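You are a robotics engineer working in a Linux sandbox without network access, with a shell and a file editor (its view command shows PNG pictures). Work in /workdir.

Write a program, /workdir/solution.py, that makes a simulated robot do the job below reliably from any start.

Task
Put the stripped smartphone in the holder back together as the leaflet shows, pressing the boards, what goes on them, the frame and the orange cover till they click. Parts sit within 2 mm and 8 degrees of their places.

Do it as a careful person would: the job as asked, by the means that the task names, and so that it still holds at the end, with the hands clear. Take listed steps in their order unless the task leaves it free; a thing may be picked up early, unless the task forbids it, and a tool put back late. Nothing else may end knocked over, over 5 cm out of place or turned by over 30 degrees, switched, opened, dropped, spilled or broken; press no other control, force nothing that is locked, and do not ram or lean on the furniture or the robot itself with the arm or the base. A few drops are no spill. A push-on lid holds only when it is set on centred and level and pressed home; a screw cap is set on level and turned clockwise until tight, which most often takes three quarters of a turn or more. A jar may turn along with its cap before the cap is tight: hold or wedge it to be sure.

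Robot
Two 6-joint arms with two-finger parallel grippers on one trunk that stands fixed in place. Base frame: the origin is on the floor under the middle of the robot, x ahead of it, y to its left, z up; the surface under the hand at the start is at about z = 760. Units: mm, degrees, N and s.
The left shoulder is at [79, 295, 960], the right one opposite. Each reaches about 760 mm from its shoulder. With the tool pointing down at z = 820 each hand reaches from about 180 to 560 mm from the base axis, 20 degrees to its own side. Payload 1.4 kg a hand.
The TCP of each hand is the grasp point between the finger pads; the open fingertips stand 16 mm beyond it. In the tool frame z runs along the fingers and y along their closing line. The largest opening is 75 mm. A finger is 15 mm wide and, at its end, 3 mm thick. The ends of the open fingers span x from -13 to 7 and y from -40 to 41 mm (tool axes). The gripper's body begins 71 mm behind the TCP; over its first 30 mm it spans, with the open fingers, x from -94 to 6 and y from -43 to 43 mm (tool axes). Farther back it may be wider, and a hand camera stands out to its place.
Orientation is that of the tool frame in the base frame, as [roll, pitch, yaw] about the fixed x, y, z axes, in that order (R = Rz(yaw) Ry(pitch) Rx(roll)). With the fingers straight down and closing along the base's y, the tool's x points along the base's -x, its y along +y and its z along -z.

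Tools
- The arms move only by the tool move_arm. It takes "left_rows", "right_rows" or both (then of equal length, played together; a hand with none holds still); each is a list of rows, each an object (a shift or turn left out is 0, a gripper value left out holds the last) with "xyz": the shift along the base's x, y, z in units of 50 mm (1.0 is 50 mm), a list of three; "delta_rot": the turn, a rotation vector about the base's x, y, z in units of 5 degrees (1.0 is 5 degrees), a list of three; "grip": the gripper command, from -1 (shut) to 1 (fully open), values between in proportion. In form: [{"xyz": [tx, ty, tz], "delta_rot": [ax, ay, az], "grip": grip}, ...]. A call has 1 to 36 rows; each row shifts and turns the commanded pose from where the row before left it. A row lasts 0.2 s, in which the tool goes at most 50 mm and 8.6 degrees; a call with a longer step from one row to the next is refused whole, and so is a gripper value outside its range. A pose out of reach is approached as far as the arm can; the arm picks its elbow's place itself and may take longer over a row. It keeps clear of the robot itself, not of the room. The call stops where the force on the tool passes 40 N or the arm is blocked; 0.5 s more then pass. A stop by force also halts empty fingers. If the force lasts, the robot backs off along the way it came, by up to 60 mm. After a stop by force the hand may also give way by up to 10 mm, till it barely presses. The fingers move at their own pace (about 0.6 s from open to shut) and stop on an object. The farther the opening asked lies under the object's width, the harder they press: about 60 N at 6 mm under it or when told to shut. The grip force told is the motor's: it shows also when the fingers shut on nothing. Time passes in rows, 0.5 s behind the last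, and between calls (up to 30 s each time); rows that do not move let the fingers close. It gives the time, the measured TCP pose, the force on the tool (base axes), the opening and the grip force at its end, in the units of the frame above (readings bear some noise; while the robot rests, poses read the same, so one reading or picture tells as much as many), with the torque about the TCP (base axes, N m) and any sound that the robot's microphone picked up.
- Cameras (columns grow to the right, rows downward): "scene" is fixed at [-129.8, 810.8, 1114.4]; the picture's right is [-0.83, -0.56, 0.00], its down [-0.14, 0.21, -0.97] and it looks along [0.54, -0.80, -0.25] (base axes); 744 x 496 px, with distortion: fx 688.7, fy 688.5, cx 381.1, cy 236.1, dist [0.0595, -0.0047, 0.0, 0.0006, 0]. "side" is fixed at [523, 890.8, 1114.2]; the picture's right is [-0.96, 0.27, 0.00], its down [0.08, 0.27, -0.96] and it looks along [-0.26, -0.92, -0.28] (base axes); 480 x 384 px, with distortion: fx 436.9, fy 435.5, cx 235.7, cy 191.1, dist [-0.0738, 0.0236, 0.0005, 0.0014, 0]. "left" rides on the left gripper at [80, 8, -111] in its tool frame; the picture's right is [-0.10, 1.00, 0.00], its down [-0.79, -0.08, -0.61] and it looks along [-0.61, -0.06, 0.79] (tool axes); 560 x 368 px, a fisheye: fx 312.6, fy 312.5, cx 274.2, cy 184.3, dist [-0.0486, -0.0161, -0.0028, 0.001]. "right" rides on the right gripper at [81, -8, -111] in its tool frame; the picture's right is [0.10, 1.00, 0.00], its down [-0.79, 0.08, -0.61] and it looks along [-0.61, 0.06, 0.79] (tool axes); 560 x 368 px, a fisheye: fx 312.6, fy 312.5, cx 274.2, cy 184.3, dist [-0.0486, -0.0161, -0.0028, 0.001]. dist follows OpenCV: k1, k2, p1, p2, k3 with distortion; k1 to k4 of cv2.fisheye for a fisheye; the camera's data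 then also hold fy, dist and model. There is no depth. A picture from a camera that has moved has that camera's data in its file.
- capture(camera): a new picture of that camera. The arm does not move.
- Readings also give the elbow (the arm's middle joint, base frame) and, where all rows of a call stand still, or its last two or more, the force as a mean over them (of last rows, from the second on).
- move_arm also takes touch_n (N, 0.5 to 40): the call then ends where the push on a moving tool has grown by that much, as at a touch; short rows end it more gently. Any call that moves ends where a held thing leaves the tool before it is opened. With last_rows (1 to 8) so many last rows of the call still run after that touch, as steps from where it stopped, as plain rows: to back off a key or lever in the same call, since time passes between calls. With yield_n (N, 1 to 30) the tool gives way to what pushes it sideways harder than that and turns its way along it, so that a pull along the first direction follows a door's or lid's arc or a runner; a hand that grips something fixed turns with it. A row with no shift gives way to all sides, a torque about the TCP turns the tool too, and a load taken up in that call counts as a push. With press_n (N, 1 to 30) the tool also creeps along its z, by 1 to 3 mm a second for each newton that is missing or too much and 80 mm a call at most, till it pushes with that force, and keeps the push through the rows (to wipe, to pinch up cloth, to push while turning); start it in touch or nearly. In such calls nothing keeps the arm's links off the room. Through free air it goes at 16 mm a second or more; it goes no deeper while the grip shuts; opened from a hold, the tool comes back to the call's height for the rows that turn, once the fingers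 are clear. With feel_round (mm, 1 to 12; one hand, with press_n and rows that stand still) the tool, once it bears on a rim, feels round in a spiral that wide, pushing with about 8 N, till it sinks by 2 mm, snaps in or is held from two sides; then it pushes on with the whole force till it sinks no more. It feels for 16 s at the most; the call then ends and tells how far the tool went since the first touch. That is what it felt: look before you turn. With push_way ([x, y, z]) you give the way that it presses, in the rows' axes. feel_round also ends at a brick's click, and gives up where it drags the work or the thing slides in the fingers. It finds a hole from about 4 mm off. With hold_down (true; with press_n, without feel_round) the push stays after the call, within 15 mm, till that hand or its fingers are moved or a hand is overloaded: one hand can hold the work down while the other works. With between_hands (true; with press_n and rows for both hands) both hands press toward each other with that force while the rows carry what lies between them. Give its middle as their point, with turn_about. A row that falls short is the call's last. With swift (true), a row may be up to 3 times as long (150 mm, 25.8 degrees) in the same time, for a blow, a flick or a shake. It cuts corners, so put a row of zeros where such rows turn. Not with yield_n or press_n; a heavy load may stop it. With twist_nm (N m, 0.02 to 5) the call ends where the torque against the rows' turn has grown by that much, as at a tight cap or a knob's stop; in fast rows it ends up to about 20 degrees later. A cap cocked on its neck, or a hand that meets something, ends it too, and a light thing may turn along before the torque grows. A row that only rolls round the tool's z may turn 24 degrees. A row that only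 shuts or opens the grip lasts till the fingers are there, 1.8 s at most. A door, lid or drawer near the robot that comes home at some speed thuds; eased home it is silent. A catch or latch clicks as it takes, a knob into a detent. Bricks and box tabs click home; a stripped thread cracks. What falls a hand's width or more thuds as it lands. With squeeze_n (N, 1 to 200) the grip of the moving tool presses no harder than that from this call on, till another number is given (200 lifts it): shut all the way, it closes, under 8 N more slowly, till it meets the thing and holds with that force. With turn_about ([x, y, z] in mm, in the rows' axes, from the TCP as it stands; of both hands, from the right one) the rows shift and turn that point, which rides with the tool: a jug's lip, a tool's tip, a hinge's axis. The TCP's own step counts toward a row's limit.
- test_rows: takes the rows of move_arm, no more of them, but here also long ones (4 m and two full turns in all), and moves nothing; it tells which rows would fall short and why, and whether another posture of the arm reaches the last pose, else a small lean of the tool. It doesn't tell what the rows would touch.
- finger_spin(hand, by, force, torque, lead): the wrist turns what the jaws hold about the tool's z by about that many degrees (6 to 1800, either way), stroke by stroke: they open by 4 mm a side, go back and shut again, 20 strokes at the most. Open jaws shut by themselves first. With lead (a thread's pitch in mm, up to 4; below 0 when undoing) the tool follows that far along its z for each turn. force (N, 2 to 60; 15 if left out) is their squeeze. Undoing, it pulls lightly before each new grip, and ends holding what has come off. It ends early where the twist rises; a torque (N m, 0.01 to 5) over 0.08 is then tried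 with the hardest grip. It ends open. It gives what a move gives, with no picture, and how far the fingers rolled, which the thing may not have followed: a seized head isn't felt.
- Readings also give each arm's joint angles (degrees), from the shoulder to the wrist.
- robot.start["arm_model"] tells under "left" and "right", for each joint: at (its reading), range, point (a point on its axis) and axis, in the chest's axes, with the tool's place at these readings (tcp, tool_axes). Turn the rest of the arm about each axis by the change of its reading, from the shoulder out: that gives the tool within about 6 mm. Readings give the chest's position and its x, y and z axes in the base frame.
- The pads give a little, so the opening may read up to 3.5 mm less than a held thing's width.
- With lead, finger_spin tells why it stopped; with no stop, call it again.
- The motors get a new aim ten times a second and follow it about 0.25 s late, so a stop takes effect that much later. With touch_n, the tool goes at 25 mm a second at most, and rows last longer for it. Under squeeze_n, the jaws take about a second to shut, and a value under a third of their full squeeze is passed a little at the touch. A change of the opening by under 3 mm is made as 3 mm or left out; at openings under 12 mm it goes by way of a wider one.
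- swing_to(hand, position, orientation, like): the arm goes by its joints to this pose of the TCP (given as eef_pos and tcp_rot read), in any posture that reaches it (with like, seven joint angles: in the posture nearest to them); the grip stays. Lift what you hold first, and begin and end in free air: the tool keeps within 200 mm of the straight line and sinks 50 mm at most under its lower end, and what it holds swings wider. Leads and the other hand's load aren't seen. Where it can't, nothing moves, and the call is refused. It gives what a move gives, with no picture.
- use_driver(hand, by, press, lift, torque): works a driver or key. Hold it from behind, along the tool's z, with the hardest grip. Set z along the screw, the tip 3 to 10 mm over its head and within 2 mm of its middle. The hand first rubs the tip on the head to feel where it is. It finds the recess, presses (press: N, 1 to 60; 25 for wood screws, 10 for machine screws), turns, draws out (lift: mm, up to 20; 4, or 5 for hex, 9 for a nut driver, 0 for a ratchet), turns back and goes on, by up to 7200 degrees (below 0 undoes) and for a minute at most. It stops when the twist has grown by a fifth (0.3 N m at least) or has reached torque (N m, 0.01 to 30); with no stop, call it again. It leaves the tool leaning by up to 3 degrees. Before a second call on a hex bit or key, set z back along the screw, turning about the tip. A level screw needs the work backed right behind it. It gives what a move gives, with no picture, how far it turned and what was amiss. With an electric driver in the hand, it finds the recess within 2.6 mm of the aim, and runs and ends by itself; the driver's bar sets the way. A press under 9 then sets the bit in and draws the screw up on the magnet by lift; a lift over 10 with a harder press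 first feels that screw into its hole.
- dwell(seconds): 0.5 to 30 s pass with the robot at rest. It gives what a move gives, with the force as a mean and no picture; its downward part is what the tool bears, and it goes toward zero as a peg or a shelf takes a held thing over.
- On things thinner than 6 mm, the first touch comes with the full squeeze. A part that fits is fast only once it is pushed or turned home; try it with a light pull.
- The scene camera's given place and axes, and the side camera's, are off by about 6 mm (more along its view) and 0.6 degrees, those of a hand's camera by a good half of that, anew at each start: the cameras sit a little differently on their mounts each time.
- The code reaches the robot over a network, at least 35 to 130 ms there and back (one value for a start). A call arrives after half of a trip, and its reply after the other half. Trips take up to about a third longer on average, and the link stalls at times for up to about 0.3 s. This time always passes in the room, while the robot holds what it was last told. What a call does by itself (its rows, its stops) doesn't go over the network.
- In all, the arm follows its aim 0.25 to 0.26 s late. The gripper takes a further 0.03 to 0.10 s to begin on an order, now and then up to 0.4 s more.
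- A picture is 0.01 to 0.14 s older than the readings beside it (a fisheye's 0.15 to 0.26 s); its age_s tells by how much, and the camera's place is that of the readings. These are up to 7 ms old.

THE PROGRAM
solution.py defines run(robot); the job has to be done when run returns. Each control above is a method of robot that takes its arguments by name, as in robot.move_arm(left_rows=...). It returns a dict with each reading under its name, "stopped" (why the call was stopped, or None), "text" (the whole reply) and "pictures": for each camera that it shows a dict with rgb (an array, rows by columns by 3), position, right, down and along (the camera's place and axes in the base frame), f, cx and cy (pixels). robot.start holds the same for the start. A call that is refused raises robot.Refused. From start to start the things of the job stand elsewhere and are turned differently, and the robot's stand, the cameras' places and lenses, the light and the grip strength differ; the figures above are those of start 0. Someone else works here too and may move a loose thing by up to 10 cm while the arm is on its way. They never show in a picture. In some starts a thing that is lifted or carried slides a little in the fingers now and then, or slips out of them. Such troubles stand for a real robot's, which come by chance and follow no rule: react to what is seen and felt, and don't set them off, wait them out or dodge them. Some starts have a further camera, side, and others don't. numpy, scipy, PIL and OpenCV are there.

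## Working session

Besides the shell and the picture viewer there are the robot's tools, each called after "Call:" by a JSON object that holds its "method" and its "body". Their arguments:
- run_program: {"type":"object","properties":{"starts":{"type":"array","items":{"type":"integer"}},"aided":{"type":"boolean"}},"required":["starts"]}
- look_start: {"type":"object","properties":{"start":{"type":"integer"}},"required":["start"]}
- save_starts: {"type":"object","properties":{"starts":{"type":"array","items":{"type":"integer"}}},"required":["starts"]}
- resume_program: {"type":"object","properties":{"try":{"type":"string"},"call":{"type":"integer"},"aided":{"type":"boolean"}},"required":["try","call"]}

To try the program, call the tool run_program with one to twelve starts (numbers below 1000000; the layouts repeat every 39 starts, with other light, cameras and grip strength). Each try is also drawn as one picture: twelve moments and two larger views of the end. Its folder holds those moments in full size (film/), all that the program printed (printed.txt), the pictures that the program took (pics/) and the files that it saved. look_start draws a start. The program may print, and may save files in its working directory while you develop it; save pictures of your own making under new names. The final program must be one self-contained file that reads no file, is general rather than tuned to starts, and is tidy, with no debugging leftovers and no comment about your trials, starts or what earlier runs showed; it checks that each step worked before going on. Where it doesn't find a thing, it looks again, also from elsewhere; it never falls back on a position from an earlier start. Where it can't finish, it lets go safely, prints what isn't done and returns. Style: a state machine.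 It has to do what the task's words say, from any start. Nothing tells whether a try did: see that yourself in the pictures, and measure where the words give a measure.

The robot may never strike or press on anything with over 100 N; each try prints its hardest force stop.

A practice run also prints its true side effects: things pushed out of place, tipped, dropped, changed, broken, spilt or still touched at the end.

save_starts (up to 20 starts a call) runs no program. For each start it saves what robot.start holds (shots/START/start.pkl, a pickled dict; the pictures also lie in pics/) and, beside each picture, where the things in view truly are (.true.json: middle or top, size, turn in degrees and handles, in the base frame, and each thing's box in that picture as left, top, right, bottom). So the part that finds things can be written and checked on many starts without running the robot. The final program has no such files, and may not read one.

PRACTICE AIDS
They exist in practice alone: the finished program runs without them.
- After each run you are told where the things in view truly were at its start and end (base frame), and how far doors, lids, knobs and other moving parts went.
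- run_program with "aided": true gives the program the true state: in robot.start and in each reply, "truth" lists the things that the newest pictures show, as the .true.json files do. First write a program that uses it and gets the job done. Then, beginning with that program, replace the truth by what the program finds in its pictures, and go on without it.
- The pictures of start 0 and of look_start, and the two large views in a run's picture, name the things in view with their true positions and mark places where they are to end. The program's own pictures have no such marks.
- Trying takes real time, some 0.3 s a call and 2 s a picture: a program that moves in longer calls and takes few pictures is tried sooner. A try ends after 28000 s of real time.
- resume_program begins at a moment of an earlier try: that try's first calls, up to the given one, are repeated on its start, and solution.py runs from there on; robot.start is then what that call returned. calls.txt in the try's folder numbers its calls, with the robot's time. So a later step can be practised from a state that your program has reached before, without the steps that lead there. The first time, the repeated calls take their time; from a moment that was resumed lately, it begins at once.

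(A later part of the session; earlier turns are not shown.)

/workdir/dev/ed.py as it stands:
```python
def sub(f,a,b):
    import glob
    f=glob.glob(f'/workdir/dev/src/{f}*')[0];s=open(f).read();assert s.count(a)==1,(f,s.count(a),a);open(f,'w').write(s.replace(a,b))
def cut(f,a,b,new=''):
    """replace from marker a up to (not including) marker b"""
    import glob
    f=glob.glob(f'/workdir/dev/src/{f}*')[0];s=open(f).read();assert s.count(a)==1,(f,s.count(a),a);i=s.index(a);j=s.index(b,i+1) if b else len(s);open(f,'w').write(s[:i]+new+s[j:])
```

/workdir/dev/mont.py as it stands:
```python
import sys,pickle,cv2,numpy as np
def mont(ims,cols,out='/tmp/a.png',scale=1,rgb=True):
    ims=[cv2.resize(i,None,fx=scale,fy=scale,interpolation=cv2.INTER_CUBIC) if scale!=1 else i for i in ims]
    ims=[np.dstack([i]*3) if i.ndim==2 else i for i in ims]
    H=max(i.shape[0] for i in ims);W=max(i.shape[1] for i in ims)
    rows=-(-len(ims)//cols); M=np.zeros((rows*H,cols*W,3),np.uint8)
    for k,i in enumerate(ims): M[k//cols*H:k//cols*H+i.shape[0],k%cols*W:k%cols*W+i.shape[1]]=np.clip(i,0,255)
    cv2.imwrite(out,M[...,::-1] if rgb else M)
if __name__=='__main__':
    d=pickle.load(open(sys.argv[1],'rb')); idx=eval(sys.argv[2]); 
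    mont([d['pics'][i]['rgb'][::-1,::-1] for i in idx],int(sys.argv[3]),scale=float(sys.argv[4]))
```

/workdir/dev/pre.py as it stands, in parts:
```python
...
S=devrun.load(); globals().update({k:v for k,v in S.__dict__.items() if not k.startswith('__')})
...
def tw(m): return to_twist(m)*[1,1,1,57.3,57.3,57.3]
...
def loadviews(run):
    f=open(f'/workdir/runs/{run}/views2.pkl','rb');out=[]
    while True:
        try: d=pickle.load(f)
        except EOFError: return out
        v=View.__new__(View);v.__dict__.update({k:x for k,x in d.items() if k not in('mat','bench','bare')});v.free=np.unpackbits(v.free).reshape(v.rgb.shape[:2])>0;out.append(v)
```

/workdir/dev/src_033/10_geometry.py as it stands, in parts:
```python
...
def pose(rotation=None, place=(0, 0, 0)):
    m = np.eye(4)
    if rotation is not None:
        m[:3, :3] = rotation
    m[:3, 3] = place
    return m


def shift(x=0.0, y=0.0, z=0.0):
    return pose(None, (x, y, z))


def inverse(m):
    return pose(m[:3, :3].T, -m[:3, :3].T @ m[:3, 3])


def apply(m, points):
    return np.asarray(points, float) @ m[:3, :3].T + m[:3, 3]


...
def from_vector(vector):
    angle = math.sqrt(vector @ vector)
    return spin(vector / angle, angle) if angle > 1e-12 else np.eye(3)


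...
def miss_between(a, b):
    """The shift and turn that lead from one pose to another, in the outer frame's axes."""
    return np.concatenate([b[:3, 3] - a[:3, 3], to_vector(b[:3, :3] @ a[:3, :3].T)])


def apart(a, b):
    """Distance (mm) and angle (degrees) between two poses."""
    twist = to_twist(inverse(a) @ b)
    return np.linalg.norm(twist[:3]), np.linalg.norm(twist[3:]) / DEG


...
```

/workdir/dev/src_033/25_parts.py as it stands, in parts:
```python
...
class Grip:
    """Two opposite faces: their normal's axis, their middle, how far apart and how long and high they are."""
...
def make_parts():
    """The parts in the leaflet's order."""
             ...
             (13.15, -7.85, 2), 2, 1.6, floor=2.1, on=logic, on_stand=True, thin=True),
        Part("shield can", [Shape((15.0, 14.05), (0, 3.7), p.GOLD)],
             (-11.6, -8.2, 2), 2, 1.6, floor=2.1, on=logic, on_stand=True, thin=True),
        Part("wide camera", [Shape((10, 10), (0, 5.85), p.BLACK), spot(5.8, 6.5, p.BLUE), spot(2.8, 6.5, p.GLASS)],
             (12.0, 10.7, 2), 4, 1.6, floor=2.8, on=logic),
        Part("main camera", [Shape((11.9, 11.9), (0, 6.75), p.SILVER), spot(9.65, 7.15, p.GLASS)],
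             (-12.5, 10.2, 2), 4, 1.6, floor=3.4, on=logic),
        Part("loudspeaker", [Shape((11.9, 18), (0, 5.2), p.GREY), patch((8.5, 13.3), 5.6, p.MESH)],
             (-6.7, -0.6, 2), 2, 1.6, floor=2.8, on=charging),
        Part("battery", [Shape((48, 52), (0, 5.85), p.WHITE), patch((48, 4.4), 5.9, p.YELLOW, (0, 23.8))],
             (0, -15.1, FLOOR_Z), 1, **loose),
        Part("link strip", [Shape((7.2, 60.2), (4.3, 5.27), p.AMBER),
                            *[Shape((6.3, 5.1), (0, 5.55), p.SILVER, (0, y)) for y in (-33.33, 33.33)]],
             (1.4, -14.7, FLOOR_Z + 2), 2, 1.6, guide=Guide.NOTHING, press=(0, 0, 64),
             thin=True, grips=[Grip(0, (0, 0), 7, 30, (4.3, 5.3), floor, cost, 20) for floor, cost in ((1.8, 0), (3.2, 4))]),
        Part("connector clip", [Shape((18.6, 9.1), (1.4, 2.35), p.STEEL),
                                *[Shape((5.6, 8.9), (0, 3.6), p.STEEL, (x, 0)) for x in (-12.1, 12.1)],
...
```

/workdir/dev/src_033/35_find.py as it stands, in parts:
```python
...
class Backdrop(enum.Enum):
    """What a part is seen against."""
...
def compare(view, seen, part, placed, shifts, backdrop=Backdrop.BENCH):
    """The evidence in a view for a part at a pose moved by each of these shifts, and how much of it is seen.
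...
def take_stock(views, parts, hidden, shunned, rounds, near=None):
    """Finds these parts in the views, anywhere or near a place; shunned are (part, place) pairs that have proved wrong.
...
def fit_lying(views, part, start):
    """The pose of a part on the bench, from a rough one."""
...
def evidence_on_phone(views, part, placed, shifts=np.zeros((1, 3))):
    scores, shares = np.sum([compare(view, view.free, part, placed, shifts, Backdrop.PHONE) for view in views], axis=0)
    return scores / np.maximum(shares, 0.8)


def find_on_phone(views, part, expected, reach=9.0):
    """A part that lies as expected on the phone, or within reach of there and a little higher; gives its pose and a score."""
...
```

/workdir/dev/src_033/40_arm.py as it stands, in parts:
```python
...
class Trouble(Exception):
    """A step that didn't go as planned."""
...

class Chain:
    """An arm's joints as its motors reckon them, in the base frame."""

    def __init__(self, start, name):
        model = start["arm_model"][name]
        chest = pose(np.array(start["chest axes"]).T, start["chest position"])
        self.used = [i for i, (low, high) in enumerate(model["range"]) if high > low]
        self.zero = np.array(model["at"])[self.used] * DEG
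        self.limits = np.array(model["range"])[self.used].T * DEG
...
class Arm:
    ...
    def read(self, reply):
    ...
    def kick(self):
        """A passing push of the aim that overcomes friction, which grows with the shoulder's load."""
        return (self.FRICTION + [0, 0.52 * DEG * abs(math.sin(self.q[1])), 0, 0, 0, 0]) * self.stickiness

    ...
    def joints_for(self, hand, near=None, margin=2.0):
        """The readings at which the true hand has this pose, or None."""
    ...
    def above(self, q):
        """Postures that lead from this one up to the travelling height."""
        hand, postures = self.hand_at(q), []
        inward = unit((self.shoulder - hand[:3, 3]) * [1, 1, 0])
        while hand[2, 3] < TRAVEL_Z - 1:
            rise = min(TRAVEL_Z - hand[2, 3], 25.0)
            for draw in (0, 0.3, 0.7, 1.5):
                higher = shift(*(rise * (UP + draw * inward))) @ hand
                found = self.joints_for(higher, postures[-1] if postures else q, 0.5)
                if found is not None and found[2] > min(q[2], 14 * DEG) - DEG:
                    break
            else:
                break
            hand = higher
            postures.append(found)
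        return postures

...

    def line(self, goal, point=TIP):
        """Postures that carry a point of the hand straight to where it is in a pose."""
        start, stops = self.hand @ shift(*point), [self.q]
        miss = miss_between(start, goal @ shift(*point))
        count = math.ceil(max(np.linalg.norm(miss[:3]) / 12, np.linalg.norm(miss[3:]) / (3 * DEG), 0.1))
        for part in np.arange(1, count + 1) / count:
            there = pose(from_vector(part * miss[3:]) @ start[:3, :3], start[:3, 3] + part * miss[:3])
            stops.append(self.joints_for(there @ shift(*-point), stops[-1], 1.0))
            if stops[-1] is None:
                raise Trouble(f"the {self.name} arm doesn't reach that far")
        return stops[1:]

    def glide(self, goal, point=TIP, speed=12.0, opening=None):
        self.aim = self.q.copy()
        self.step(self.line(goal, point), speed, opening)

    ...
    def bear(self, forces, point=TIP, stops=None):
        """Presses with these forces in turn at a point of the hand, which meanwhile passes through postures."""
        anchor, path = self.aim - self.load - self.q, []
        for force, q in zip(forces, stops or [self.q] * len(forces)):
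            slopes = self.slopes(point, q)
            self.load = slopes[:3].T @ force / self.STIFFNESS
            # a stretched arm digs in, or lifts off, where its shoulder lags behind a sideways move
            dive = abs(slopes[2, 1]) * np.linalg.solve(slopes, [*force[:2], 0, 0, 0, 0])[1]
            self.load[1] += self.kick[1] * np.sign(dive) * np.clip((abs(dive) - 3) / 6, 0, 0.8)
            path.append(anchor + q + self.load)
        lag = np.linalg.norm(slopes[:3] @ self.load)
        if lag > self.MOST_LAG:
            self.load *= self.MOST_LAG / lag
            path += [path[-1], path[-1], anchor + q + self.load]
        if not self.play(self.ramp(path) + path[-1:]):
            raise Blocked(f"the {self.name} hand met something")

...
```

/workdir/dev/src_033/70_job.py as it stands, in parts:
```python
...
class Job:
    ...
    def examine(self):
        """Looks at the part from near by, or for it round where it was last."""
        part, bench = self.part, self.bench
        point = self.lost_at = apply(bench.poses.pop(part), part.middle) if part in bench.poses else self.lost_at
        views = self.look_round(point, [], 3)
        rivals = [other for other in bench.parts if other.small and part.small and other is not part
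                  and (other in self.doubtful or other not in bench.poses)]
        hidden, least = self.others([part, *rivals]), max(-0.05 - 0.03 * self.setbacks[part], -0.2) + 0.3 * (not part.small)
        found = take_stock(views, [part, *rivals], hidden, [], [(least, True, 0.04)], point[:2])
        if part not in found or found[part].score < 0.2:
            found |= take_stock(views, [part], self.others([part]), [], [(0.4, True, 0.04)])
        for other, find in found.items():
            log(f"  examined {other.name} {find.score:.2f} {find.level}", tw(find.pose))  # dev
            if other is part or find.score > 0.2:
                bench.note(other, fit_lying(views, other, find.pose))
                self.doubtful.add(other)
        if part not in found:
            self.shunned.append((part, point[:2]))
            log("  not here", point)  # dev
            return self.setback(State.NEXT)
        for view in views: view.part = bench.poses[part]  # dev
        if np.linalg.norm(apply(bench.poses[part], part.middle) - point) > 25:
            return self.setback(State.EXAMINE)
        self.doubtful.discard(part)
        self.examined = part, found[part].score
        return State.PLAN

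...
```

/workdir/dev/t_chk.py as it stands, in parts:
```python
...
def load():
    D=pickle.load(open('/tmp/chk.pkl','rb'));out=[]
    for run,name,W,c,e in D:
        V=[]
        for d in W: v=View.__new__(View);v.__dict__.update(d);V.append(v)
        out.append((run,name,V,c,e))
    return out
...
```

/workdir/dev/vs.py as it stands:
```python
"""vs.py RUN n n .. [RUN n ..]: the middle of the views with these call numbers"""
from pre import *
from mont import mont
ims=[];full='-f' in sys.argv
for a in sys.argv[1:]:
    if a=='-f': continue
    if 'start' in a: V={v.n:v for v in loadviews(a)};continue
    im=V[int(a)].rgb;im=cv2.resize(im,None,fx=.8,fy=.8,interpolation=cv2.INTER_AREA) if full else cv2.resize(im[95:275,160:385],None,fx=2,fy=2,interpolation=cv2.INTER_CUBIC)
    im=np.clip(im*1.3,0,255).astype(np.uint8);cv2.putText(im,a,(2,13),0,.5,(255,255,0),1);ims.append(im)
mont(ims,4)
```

```bash
cd /workdir/dev; python - <<'E'
from ed import *
cut('40','    def line(self, goal, point=TIP):','    def glide(','''    def line(self, goal, point=TIP):
        """Postures that carry a point of the hand straight to where it is in a pose, a row apart."""
        start, stops = self.hand @ shift(*point), [self.q]
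        miss = miss_between(start, goal @ shift(*point))
        count = math.ceil(max(np.linalg.norm(miss[:3]) / 12, np.linalg.norm(miss[3:]) / (3 * DEG), 0.1))
        for part in np.arange(1, count + 1) / count:
            there = pose(from_vector(part * miss[3:]) @ start[:3, :3], start[:3, 3] + part * miss[:3])
            q = self.joints_for(there @ shift(*-point), stops[-1], 1.0)
            if q is None:
                raise Trouble(f"the {self.name} arm doesn't reach that far")
            stops += gently(stops[-1], q, 1.5)
        return stops[1:]

''')
sub('40','''class Chain:''','''def gently(start, end, degrees):
    """Postures up to the end, so many degrees apart at most: the wrist trails fast joints, and the hand swings out."""
    return list(np.linspace(start, end, 1 + math.ceil(np.abs(end - start).max() / (degrees * DEG) + 1e-9))[1:])


class Chain:''')
sub('40','''            hand = higher
            postures.append(found)
''','''            hand = higher
            postures += gently(postures[-1] if postures else q, found, 3)
''')
sub('40','''            self.load[1] += self.kick[1] * np.sign(dive) * np.clip((abs(dive) - 3) / 6, 0, 0.8)
''','''            self.load[1] += self.kick[1] * np.interp(dive, (-7.8, -3, 2, 9.5), (-0.8, 0, 0, 1.4))
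''')
sub('25','''             (-6.7, -0.6, 2), 2, 1.6, floor=2.8, on=charging),''','''             (-6.7, -0.6, 2), 2, 1.6, on=charging,      # a finger beside the charging socket is apt to wedge
             grips=[Grip(0, (0, 0), 11.9, 18, (0, 5.2), 2.8, 6), Grip(1, (0, 0), 18, 11.9, (0, 5.2), 2.8)]),''')
sub('35','''    scores, shares = np.sum([compare(view, view.free, part, placed, shifts, Backdrop.PHONE) for view in views], axis=0)
    return scores / np.maximum(shares, 0.8)
''','''    backdrop = Backdrop.ANYTHING if part.shell else Backdrop.PHONE      # a shell hides the phone
    scores, shares = np.sum([compare(view, view.free, part, placed, shifts, backdrop) for view in views], axis=0)
    return scores / np.maximum(shares, 0.8) - 0.45 * part.shell
''')
sub('70','+ 0.3 * (not part.small)','+ 0.3 * (not part.tumbles)')
E
./lg 033_start226 "rear cover" 80 | grep -n -i "sight\|fits\|==" | head -40; cat rn.py; cat lv.py
```

```text
16:== PLAN headphone module t 38.5
17:== EXAMINE headphone module t 38.5
19:== PLAN headphone module t 76.1
21:== PICK headphone module t 76.1
30:== LAY_DOWN headphone module t 101.7
32:== PLAN headphone module t 113.5
34:== PICK headphone module t 113.5
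43:== INSERT headphone module t 128.1
52:== CHECK headphone module t 156.9
53: fits [0.28 0.36 -0.03 0.1 0.19] [-4.91 0.91 4.85 4.38 -10.68 4.95]
54: sight headphone module score 0.36 [0.69 0.03 0.05 -0. -0. -0.1 ]
55:== PLAN selfie camera t 162.2
57:== PICK selfie camera t 162.2
64:== LAY_DOWN selfie camera t 186.0
66:== PLAN selfie camera t 198.7
68:== PICK selfie camera t 198.7
75:== INSERT selfie camera t 217.1
"""rn.py RUN n0 n1: calls by number, with the aim's summed shift"""
import sys,numpy as np,devrun
np.set_printoptions(precision=1,suppress=True,linewidth=200)
run,n0,n1=sys.argv[1],int(sys.argv[2]),int(sys.argv[3])
for n,(name,kw,r) in enumerate(devrun.records(run)):
    if n<n0: continue
    if n>n1: break
    if name!='move_arm': print(n,name[:3],end=' | ');continue
    a='left' if 'left_rows' in kw else 'right';rows=kw[a+'_rows']
    if 'refused' in r: print(n,r);continue
    print(n,r['t'],a[0],len(rows),'' if 'grip' not in rows[0] else f"g{(rows[0]['grip']+1)*37.5:.1f}",kw.get('squeeze_n',''),'d',50*np.sum([x['xyz'] for x in rows],0),np.array(r[a+'_eef_pos']),np.array(r[a+'_joint angles'])[[0,1,3,4,5,6]],'F',np.array(r[a+'_force']),'w',r[a+'_width'],r[a+'_grasp_force'],(r['stopped'] or '')[:70],r.get('heard') or '')
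"""lv.py RUN part [k0 k1]: call numbers of the views of a part"""
from pre import *
V=[v for v in loadviews(sys.argv[1]) if v.tag[1] and v.tag[1].startswith(sys.argv[2])]
print(*[f'{v.n}{"h"*(v.held is not None)}' for v in V][slice(*map(int,sys.argv[3:])) if sys.argv[3:] else slice(None)])
```

```bash
cd /workdir/dev; cat > t_shell.py <<'E'
"""shell sight on the views of past runs: with the shell on (CHECK/after) and off"""
from pre import *
import glob,re
parts={p.name:p for p in make_parts()}
S.log=lambda *a:None
for run in sorted(glob.glob('/workdir/runs/03[23]_*')):
    L=open(run+'/log.txt').read()
    hits=re.findall(r'sight (mid frame|rear cover) score (\S+)',L)
    if not hits: continue
    V=loadviews(run.split('/')[-1])
    for name in ('mid frame','rear cover'):
        p=parts[name]
        vs=[v for v in V if v.tag[1]==name and v.held is None and hasattr(v,'target') and np.linalg.norm(v.target[:2])<3]
        if not vs: continue
        i=[k for k,v in enumerate(V) if v is vs[0]][0]
        two=V[i-1:i+1]
        pl,sc=find_on_phone(two,p,p.seat)
        other=parts['rear cover' if name=='mid frame' else 'mid frame']
        print(run[-12:],name,[h[1] for h in hits if h[0]==name][:2],'now',round(sc,2),tw(inverse(p.seat)@pl),'other',round(find_on_phone(two,other,other.seat)[1],2))
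    vs=[v for v in V if v.tag[1] in('link strip','connector clip') and v.held is None and abs(apply(v.hand,TIP)[:2]).max()<45][-2:]
    if vs: print('    bare:',[round(find_on_phone(vs,parts[n],parts[n].seat)[1],2) for n in('mid frame','rear cover')])
E
timeout 550 python t_shell.py
```

```text
Traceback (most recent call last):
  File "/workdir/dev/t_shell.py", line 13, in <module>
    vs=[v for v in V if v.tag[1]==name and v.held is None and hasattr(v,'target') and np.linalg.norm(v.target[:2])<3]
                                                                                                     ~~~~~~~~^^^^
TypeError: 'NoneType' object is not subscriptable
```

```bash
cd /workdir/dev; sed -i "s/hasattr(v,'target')/getattr(v,'target',None) is not None/" t_shell.py; timeout 550 python t_shell.py
```

```text
032_start201 rear cover ['0.44'] now 0.91 [-0.07 -0.11  2.05  0.23 -0.25  0.24] other -0.03
    bare: [np.float64(0.21), np.float64(0.03)]
033_start226 mid frame ['0.40'] now 0.81 [-0.35 -0.16  1.2   0.05  0.31  0.46] other 0.02
033_start226 rear cover ['-0.08', '0.10'] now 0.28 [ 1.56 -5.95  2.62  0.14 -2.7   2.66] other -0.16
    bare: [np.float64(0.21), np.float64(-0.01)]
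033_start228 mid frame ['0.26', '0.31'] now 0.71 [-0.53 -0.19  1.03 -0.14  0.53 -0.18] other 0.01
033_start228 rear cover ['0.42'] now 0.83 [ 0.62 -0.13  1.87  0.07  0.06  0.22] other -0.11
    bare: [np.float64(0.07), np.float64(0.03)]
```

```bash
cd /workdir/dev; grep -n "rear cover" /workdir/runs/033_start226/log.txt | head -3; sed -n '/== INSERT rear cover/,$p' /workdir/runs/033_start226/log.txt | cut -c1-170 | head -60; python lv.py 033_start226 rear
```

```text
4:  found rear cover 1.21 None [  84.   -231.6    -0.45    3.6     3.48   91.97]
457:  found rear cover 1.45 None [  83.59 -230.8    -0.3     3.7     3.57   91.96]
466:  found rear cover 1.19 None [  82.79 -230.4    -0.3     3.71    3.54   92.63]
== INSERT rear cover t 1764.8 cpu 174
  q [ 16.94  67.72  37.48  52.38  56.07 -71.99]
  held share 0.86 like 0.20 [ 0.01  1.13  0.25  0.15  0.02 -0.11]
  landed 5 [0.44 1.54 9.04] -> [0.83 1.25 1.17] yaw 0.4
  dragged 0 [-0.18  0.39  0.77  0.99  1.39  1.74  2.2   2.7 ]
  dragged 1 [-2.12 -1.59 -1.29 -0.63 -0.21  2.02  2.96  3.43]
  cornered [-1.  1.] [-0.11 -0.35 -0.03] yaw 0.2
  opened 8.65 0.1 [-0.1  0.2  0.6] {'snap': 9, 'pop': 0}
== CHECK rear cover t 1809.0 cpu 175
  (bench share 0.4 165.37 call 1275 )
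  (bench share 0.43 172.49 call 1277 )
  fits [-0.21 -0.12 -0.08 -0.09 -0.2 ] [-2.32  0.66  4.2   0.11 -1.48 -0.75]
  sight rear cover score -0.08 [-2.32  0.66  4.2   0.11 -1.48 -0.75]
  (bench share 0.38 157.56 call 1279 )
  fits [ 0.09 -0.06  0.1  -0.16 -0.21] [ 0.41 -0.17  1.78 -0.13  0.03 -0.45]
  sight rear cover score 0.10 [ 0.41 -0.17  1.78 -0.13  0.03 -0.45]
== EXAMINE rear cover t 1821.9 cpu 178
  (bench share 0.35 145.84 call 1285 )
  not here [ 0.    0.   25.65]
== NEXT rear cover t 1831.7 cpu 185
== SURVEY rear cover t 1831.7 cpu 185
  found connector clip 0.38 6.8 [55.63  3.81  6.8   0.    0.   90.01]
  found rear cover 0.00 0.0 [  4.4  -19.6    0.     0.     0.   171.33]
== NEXT rear cover t 1870.6 cpu 204
== PLAN rear cover t 1870.6 cpu 204
== EXAMINE rear cover t 1870.6 cpu 204
  (bench share 0.32 133.05 call 1316 )
  (bench share 0.4 172.88 call 1318 )
  not here [  4.4  -19.6    5.15]
== NEXT rear cover t 1896.6 cpu 211
== SURVEY rear cover t 1896.6 cpu 211
  found connector clip 0.10 6.8 [-26.62 -87.75   6.8    0.     0.     0.  ]
  found rear cover 0.00 0.0 [  2.4  -17.6    0.     0.     0.    -8.68]
== NEXT rear cover t 1938.5 cpu 227
== PLAN rear cover t 1938.5 cpu 227
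== EXAMINE rear cover t 1938.5 cpu 227
  (bench share 0.41 159.07 call 1345 )
  (bench share 0.33 134.83 call 1347 )
  (bench share 0.45 167.35 call 1349 )
  not here [  2.4  -17.6    5.15]
== NEXT rear cover t 1964.8 cpu 233
== SURVEY rear cover t 1964.8 cpu 233
  found connector clip 0.19 6.8 [54.87 19.81  6.8   0.    0.   90.01]
  found rear cover 0.00 -6.0 [114.   109.2   -6.     0.     0.    -3.99]
== NEXT rear cover t 2002.8 cpu 250
== PLAN rear cover t 2002.8 cpu 250
== EXAMINE rear cover t 2002.8 cpu 250
TROUBLE there is nowhere to look from None
== RECOVER rear cover t 2002.8 cpu 250
== EXAMINE rear cover t 2002.8 cpu 250
TROUBLE there is nowhere to look from None
SKIP rear cover
== NEXT rear cover t 2002.8 cpu 250
== FINISH None t 2002.8 cpu 250
END t 2022.8 cpu 249.68 setbacks {'vibration motor': 1, 'wide camera': 2, 'connector clip': 8, 'rear cover': 8}
1136 1138 1140 1142 1147 1152 1157 1166 1169 1175 1177h 1180h 1190 1192 1194 1197 1200 1211 1213 1220 1223 1231 1233h 1236h 1244h 1251h 1270h 1275 1277 1279 1281 1283 1285 1287 1312 1312 1312 1312 1312 1312 1312 1312 1312 1312 1312 1312 1314 1316 1318 1343 1343 1343 1343 1343 1343 1343 1343 1343 1343 1343 1343 1345 1347 1349 1374 1374 1374 1374 1374 1374 1374 1374 1374 1374 1374 1374
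```

```bash
cd /workdir/dev; python vs.py -f 033_start226 1236 1270 1275 1277 1279 1281 1283 1285
```

```text
(no output)
```

View /tmp/a.png

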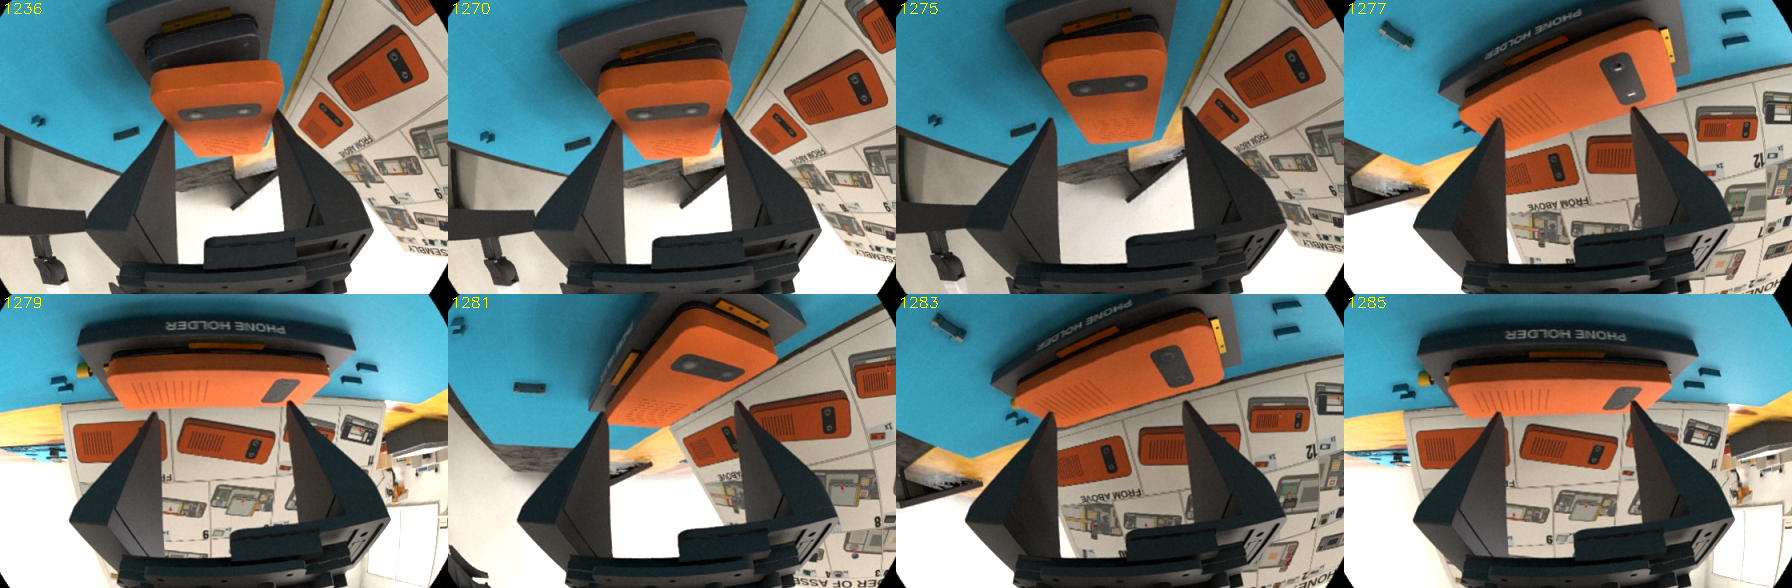

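```bash
cd /workdir/dev; python - <<'E'
from ed import *
sub('35','- 0.45 * part.shell','- 0.55 * part.shell')
E
python - <<'E'
from pre import *
parts={p.name:p for p in make_parts()}
S.log=print
V={v.n:v for v in loadviews('033_start226')}
p=parts['rear cover']
for ns in ((1275,1277),(1275,1277,1279,1281),(1283,1285)):
    pl,sc=find_on_phone([V[n] for n in ns],p,p.seat);print(sc,tw(inverse(p.seat)@pl))
E
grep -n "clip" /workdir/runs/033_start226/log.txt | cut -c1-140 | head -40; python t_plan.py 30 14 2>&1 | tail -30
```

```text
  fits [0.04 0.18 0.12 0.15 0.04] [ 1.56 -5.95  2.62  0.14 -2.7   2.66]
0.17747070224109202 [ 1.56 -5.95  2.62  0.14 -2.7   2.66]
  fits [0.38 0.39 0.24 0.19 0.08] [ 0.41 -0.17  1.78 -0.13  0.03 -0.45]
0.3918424556601791 [ 0.41 -0.17  1.78 -0.13  0.03 -0.45]
  fits [0.78 0.79 0.79 0.79 0.15] [ 0.18 -0.27  1.94  0.11 -0.06 -0.22]
0.7914916051246624 [ 0.18 -0.27  1.94  0.11 -0.06 -0.22]
11:  found connector clip 1.14 6.8 [-97.03 -75.55   6.8    0.     0.     0.  ]
440:== PLAN connector clip t 1220.3 cpu 80
442:== PICK connector clip t 1220.3 cpu 80
452:== RECOVER connector clip t 1241.5 cpu 82
453:== EXAMINE connector clip t 1243.2 cpu 82
455:== NEXT connector clip t 1251.5 cpu 87
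456:== SURVEY connector clip t 1251.5 cpu 87
459:  found connector clip -0.11 0.0 [ -98.78  -72.59    4.55    0.   -127.29 -127.29]
460:== NEXT connector clip t 1290.6 cpu 100
461:== PLAN connector clip t 1290.6 cpu 100
462:== EXAMINE connector clip t 1290.6 cpu 100
464:== NEXT connector clip t 1313.0 cpu 105
465:== SURVEY connector clip t 1313.0 cpu 105
468:  found connector clip -0.06 0.0 [-98.78 -68.38   4.55  90.01   0.     0.  ]
469:== NEXT connector clip t 1354.7 cpu 118
470:== PLAN connector clip t 1354.7 cpu 118
471:== EXAMINE connector clip t 1354.7 cpu 118
473:== NEXT connector clip t 1380.4 cpu 123
474:== SURVEY connector clip t 1380.4 cpu 123
477:  found connector clip -0.09 -6.0 [-234.62  362.29   -6.      0.      0.     -3.35]
478:== NEXT connector clip t 1418.4 cpu 138
479:== PLAN connector clip t 1418.4 cpu 138
480:== EXAMINE connector clip t 1418.4 cpu 138
482:== NEXT connector clip t 1447.6 cpu 142
483:SKIP connector clip
484:== NEXT connector clip t 1453.1 cpu 142
602:  found connector clip 0.38 6.8 [55.63  3.81  6.8   0.    0.   90.01]
612:  found connector clip 0.10 6.8 [-26.62 -87.75   6.8    0.     0.     0.  ]
623:  found connector clip 0.19 6.8 [54.87 19.81  6.8   0.    0.   90.01]
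635:END t 2022.8 cpu 249.68 setbacks {'vibration motor': 1, 'wide camera': 2, 'connector clip': 8, 'rear cover': 8}
start 30 (625, 225)
  charging board     5 ('right', 1, 0, 4, -0.2, 17, '->', -150.0, -100.0, 0, 0) ('left', 1, 0, 4, -0.8, 17) 0.9
  wide camera        10 ('right', 0, 90, 4, -4.4, np.float64(20.0), '->', -170.0, -100.0, -90, 0) ('left', 1, 0, 3, -1.9, np.float64(20.0)) 1.4
  battery            5 ('right', 0, 90, 3, -3.4, np.float64(58.0), '->', -150.0, -100.0, -90, 0) ('left', 1, 0, 4, -1.5, np.float64(62.0)) 1.5
  link strip         34 ('left', 0, 90, -1, -0.8, 17, '->', -150.0, -100.0, 120, 0) ('left', 0, 90, -3, 2.5, 17) 3.3
  time 12
start 14 (425, 75)
  selfie camera      96 ('left', 1, 180, -5, -4.1, np.float64(13.1), '->', -110.0, 60.0, -120, 0) ('right', 0, 90, 0, -4.4, np.float64(19.1)) 4.5
  time 36
```

```bash
cd /workdir/dev; python lv.py 033_start226 connector; sed -n '/^def search_lies/,/^def fit_part/p' src/35_find.py
```

```text
890 894 897 900 904 909 911 913 938 938 938 938 938 938 938 938 938 938 938 938 940 942 944 969 969 969 969 969 969 969 969 969 969 969 969 971 973 975 1000 1000 1000 1000 1000 1000 1000 1000 1000 1000 1000 1000 1003 1005 1007
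def search_lies(sights, part, place, bearing, least, prejudice):
    """The best way for a part to lie near a place; the plain ways are preferred, upright by so much."""
    best, reach, odd = Find(least, None, None), 5 if part.small else 10, prejudice < math.inf
    for facing, level in itertools.product(part.facings(odd), levels_at(part, place, reach) if sights else []):
        span = 360 / part.symmetry if abs(facing[2, 2]) > 0.5 else 360
        bearings, swing = (np.arange(0, span, 30), 15) if part.speck(odd) else (bearing + np.array([-6, 0, 6]), 3)
        find = search(sights, part, place, reach, bearings, swing, facing, level, best.score)
        find.score -= (prejudice if facing[2, 2] < 0.5 else 0) + min(0.08, prejudice) * (level is None)
        find.score -= 0.2 * (part.on_stand and level != STAND_Z)
        if DEBUG > 1: print("     ", part.name, place, facing[2, :3], level, round(find.score, 2))  # dev
        best = max(best, find, key=lambda f: f.score)
    return best


def silhouette(part, placed):
    """A part's corners, with a margin."""
    return apply(placed, part.corners + np.sign(part.corners - part.middle) * [1, 1, 0.4] * (1.2 + part.radius / 30))


def on_stand(part, placed):
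    return part.on_stand and bool(abs(placed[2, 3] - STAND_Z) < 1)


SURVEY_ROUNDS = ((0.6, False, math.inf), (0.45, True, math.inf), (-0.4, True, 0.15))


def take_stock(views, parts, hidden, shunned, rounds, near=None):
    """Finds these parts in the views, anywhere or near a place; shunned are (part, place) pairs that have proved wrong.

    Each round has the least score that counts, whether small parts are sought, and the prejudice for upright ones.
    """
    found, hidden = {}, list(hidden)
    for least, small, prejudice in rounds:
        missing = [part for part in parts if part not in found and (small or not part.small)]
        if not missing:
            continue
        sights, offers = sights_of(views, hidden), []
        chart = Chart(sights)
        specks = [(place, 0) for place in chart.specks(len(missing) + 7)]
        for part in missing:
            speck = part.speck(prejudice < math.inf)
            lies = specks * int(speck) + ([] if part.small else chart.likely_lies(part))
            if near is not None:
                lies = [lie for lie in lies if np.linalg.norm(lie[0] - near) < 15] or [(near, 0)] * int(speck)
            for place, bearing in lies:
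                find = search_lies(best_sights(sights, part, place), part, place, bearing, least, prejudice)
                find.score -= 0.3 * sum(other is part and np.linalg.norm(place - at) < 10 for other, at in shunned)
                if DEBUG and find.pose is not None: print(prejudice, part.name, place, round(find.score, 2), find.level, find.pose[2, :3])  # dev
                offers += [(find, part)] * int(find.score > least)
        for find, part in sorted(offers, key=lambda offer: -offer[0].score):
            plumb = apply(find.pose, part.middle) + np.outer(np.arange(-9, 10), UP)
            if part not in found and all(gap_to(plumb, [(other.pose, p.blocks)]) > 1 for p, other in found.items()):
                found[part] = find
                hidden += [silhouette(part, find.pose)] + [apply(find.pose, part.stand_corners)] * on_stand(part, find.pose)
    return found


DEBUG, DUMP = False, []  # dev


def fit_part(views, part, start, information, reaches=(3, 2, 1.5), expected=None):
```

```bash
cd /workdir/dev; python - <<'E'
from ed import *
sub('35','find.score -= 0.2 * (part.on_stand and level != STAND_Z)','find.score -= min(0.2, 2 * prejudice) * (part.on_stand and level != STAND_Z)')
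E
python - <<'E'
from pre import *
parts={p.name:p for p in make_parts()}
S.log=print
V={v.n:v for v in loadviews('033_start226')}
p=parts['connector clip']
for ns in ((909,911,913),(940,942,944),(971,973,975)):
    vs=[V[n] for n in ns]
    f=take_stock(vs,[p],[HOLDER_CORNERS,KNOB_CORNERS],[],[(-0.3,True,0.04)],np.array([-97,-75.]))
    if p in f: print(f[p].score,f[p].level,tw(f[p].pose),f[p].pose[2,:3],tw(fit_lying(vs,p,f[p].pose)))
E
python vs.py 033_start226 897 904 909 911 913 940 942 944
```

```text
0.17365177140958304 0.0 [-97.38 -68.11   4.55  90.01   0.     0.  ] [0. 1. 0.] [-97.86 -68.26   4.57  90.    -0.22  -0.22]
0.14031201544106853 0.0 [-98.78 -68.05   4.55  90.01   0.     0.  ] [0. 1. 0.] [-98.35 -67.95   4.55  90.01   0.11   0.11]
0.018257738734401688 0.0 [ -97.73  -71.7     4.55    0.   -127.29 -127.29] [0. 1. 0.] [ -97.85  -71.69    5.19   -1.15 -130.44 -123.95]
```

View /tmp/a.png

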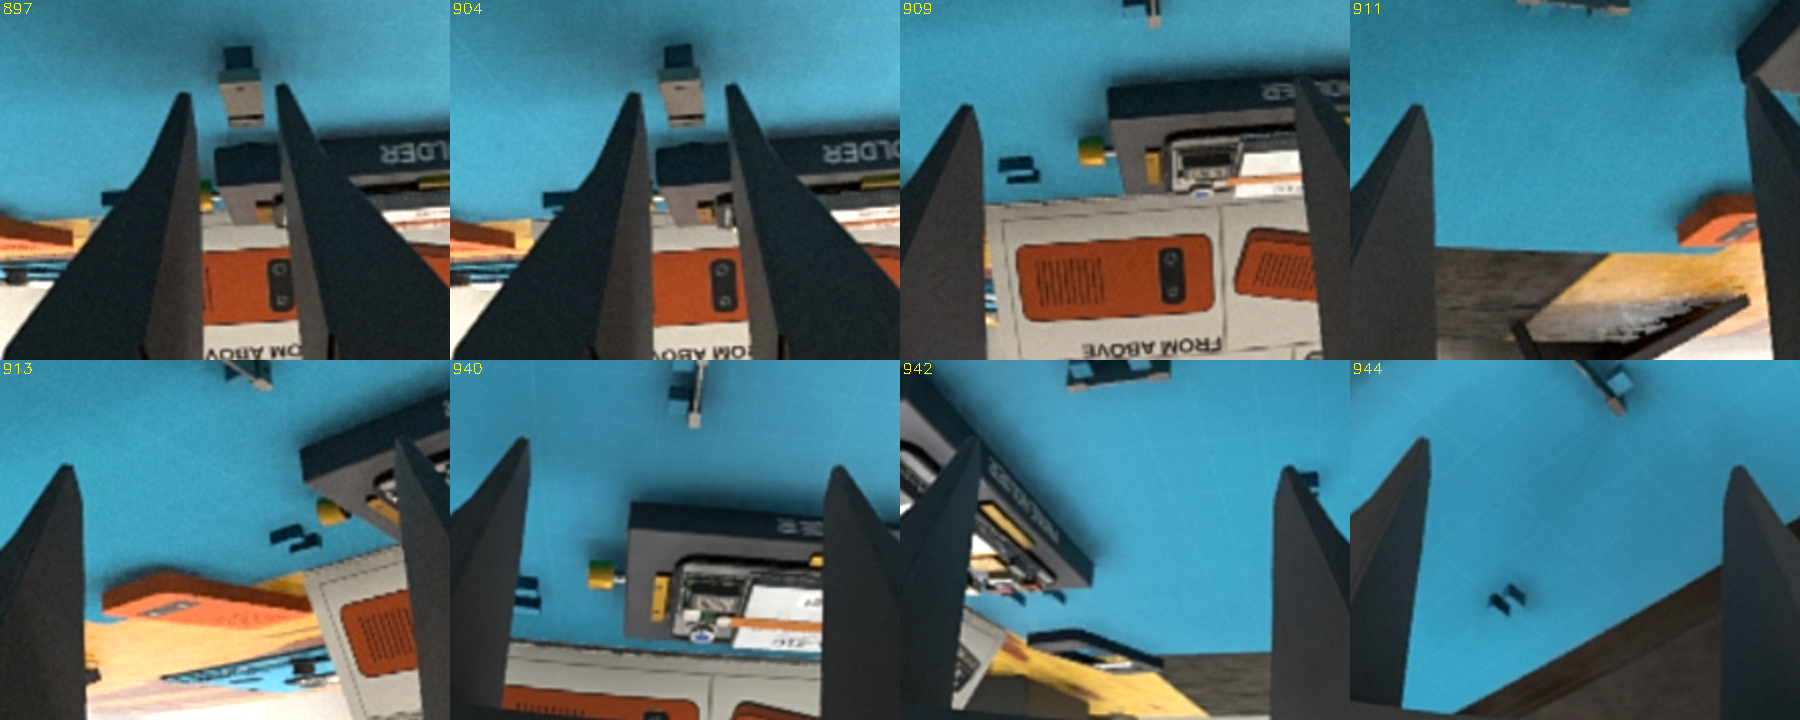

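```bash
cd /workdir/dev; rm -rf src_035; cp -r src src_035; cat ../solution.py
```

```text
import sys; sys.path.insert(0,'/workdir/dev')
def run(robot):
    import aid; aid.go(robot, cheat=False, limit=2600, most=8)
```

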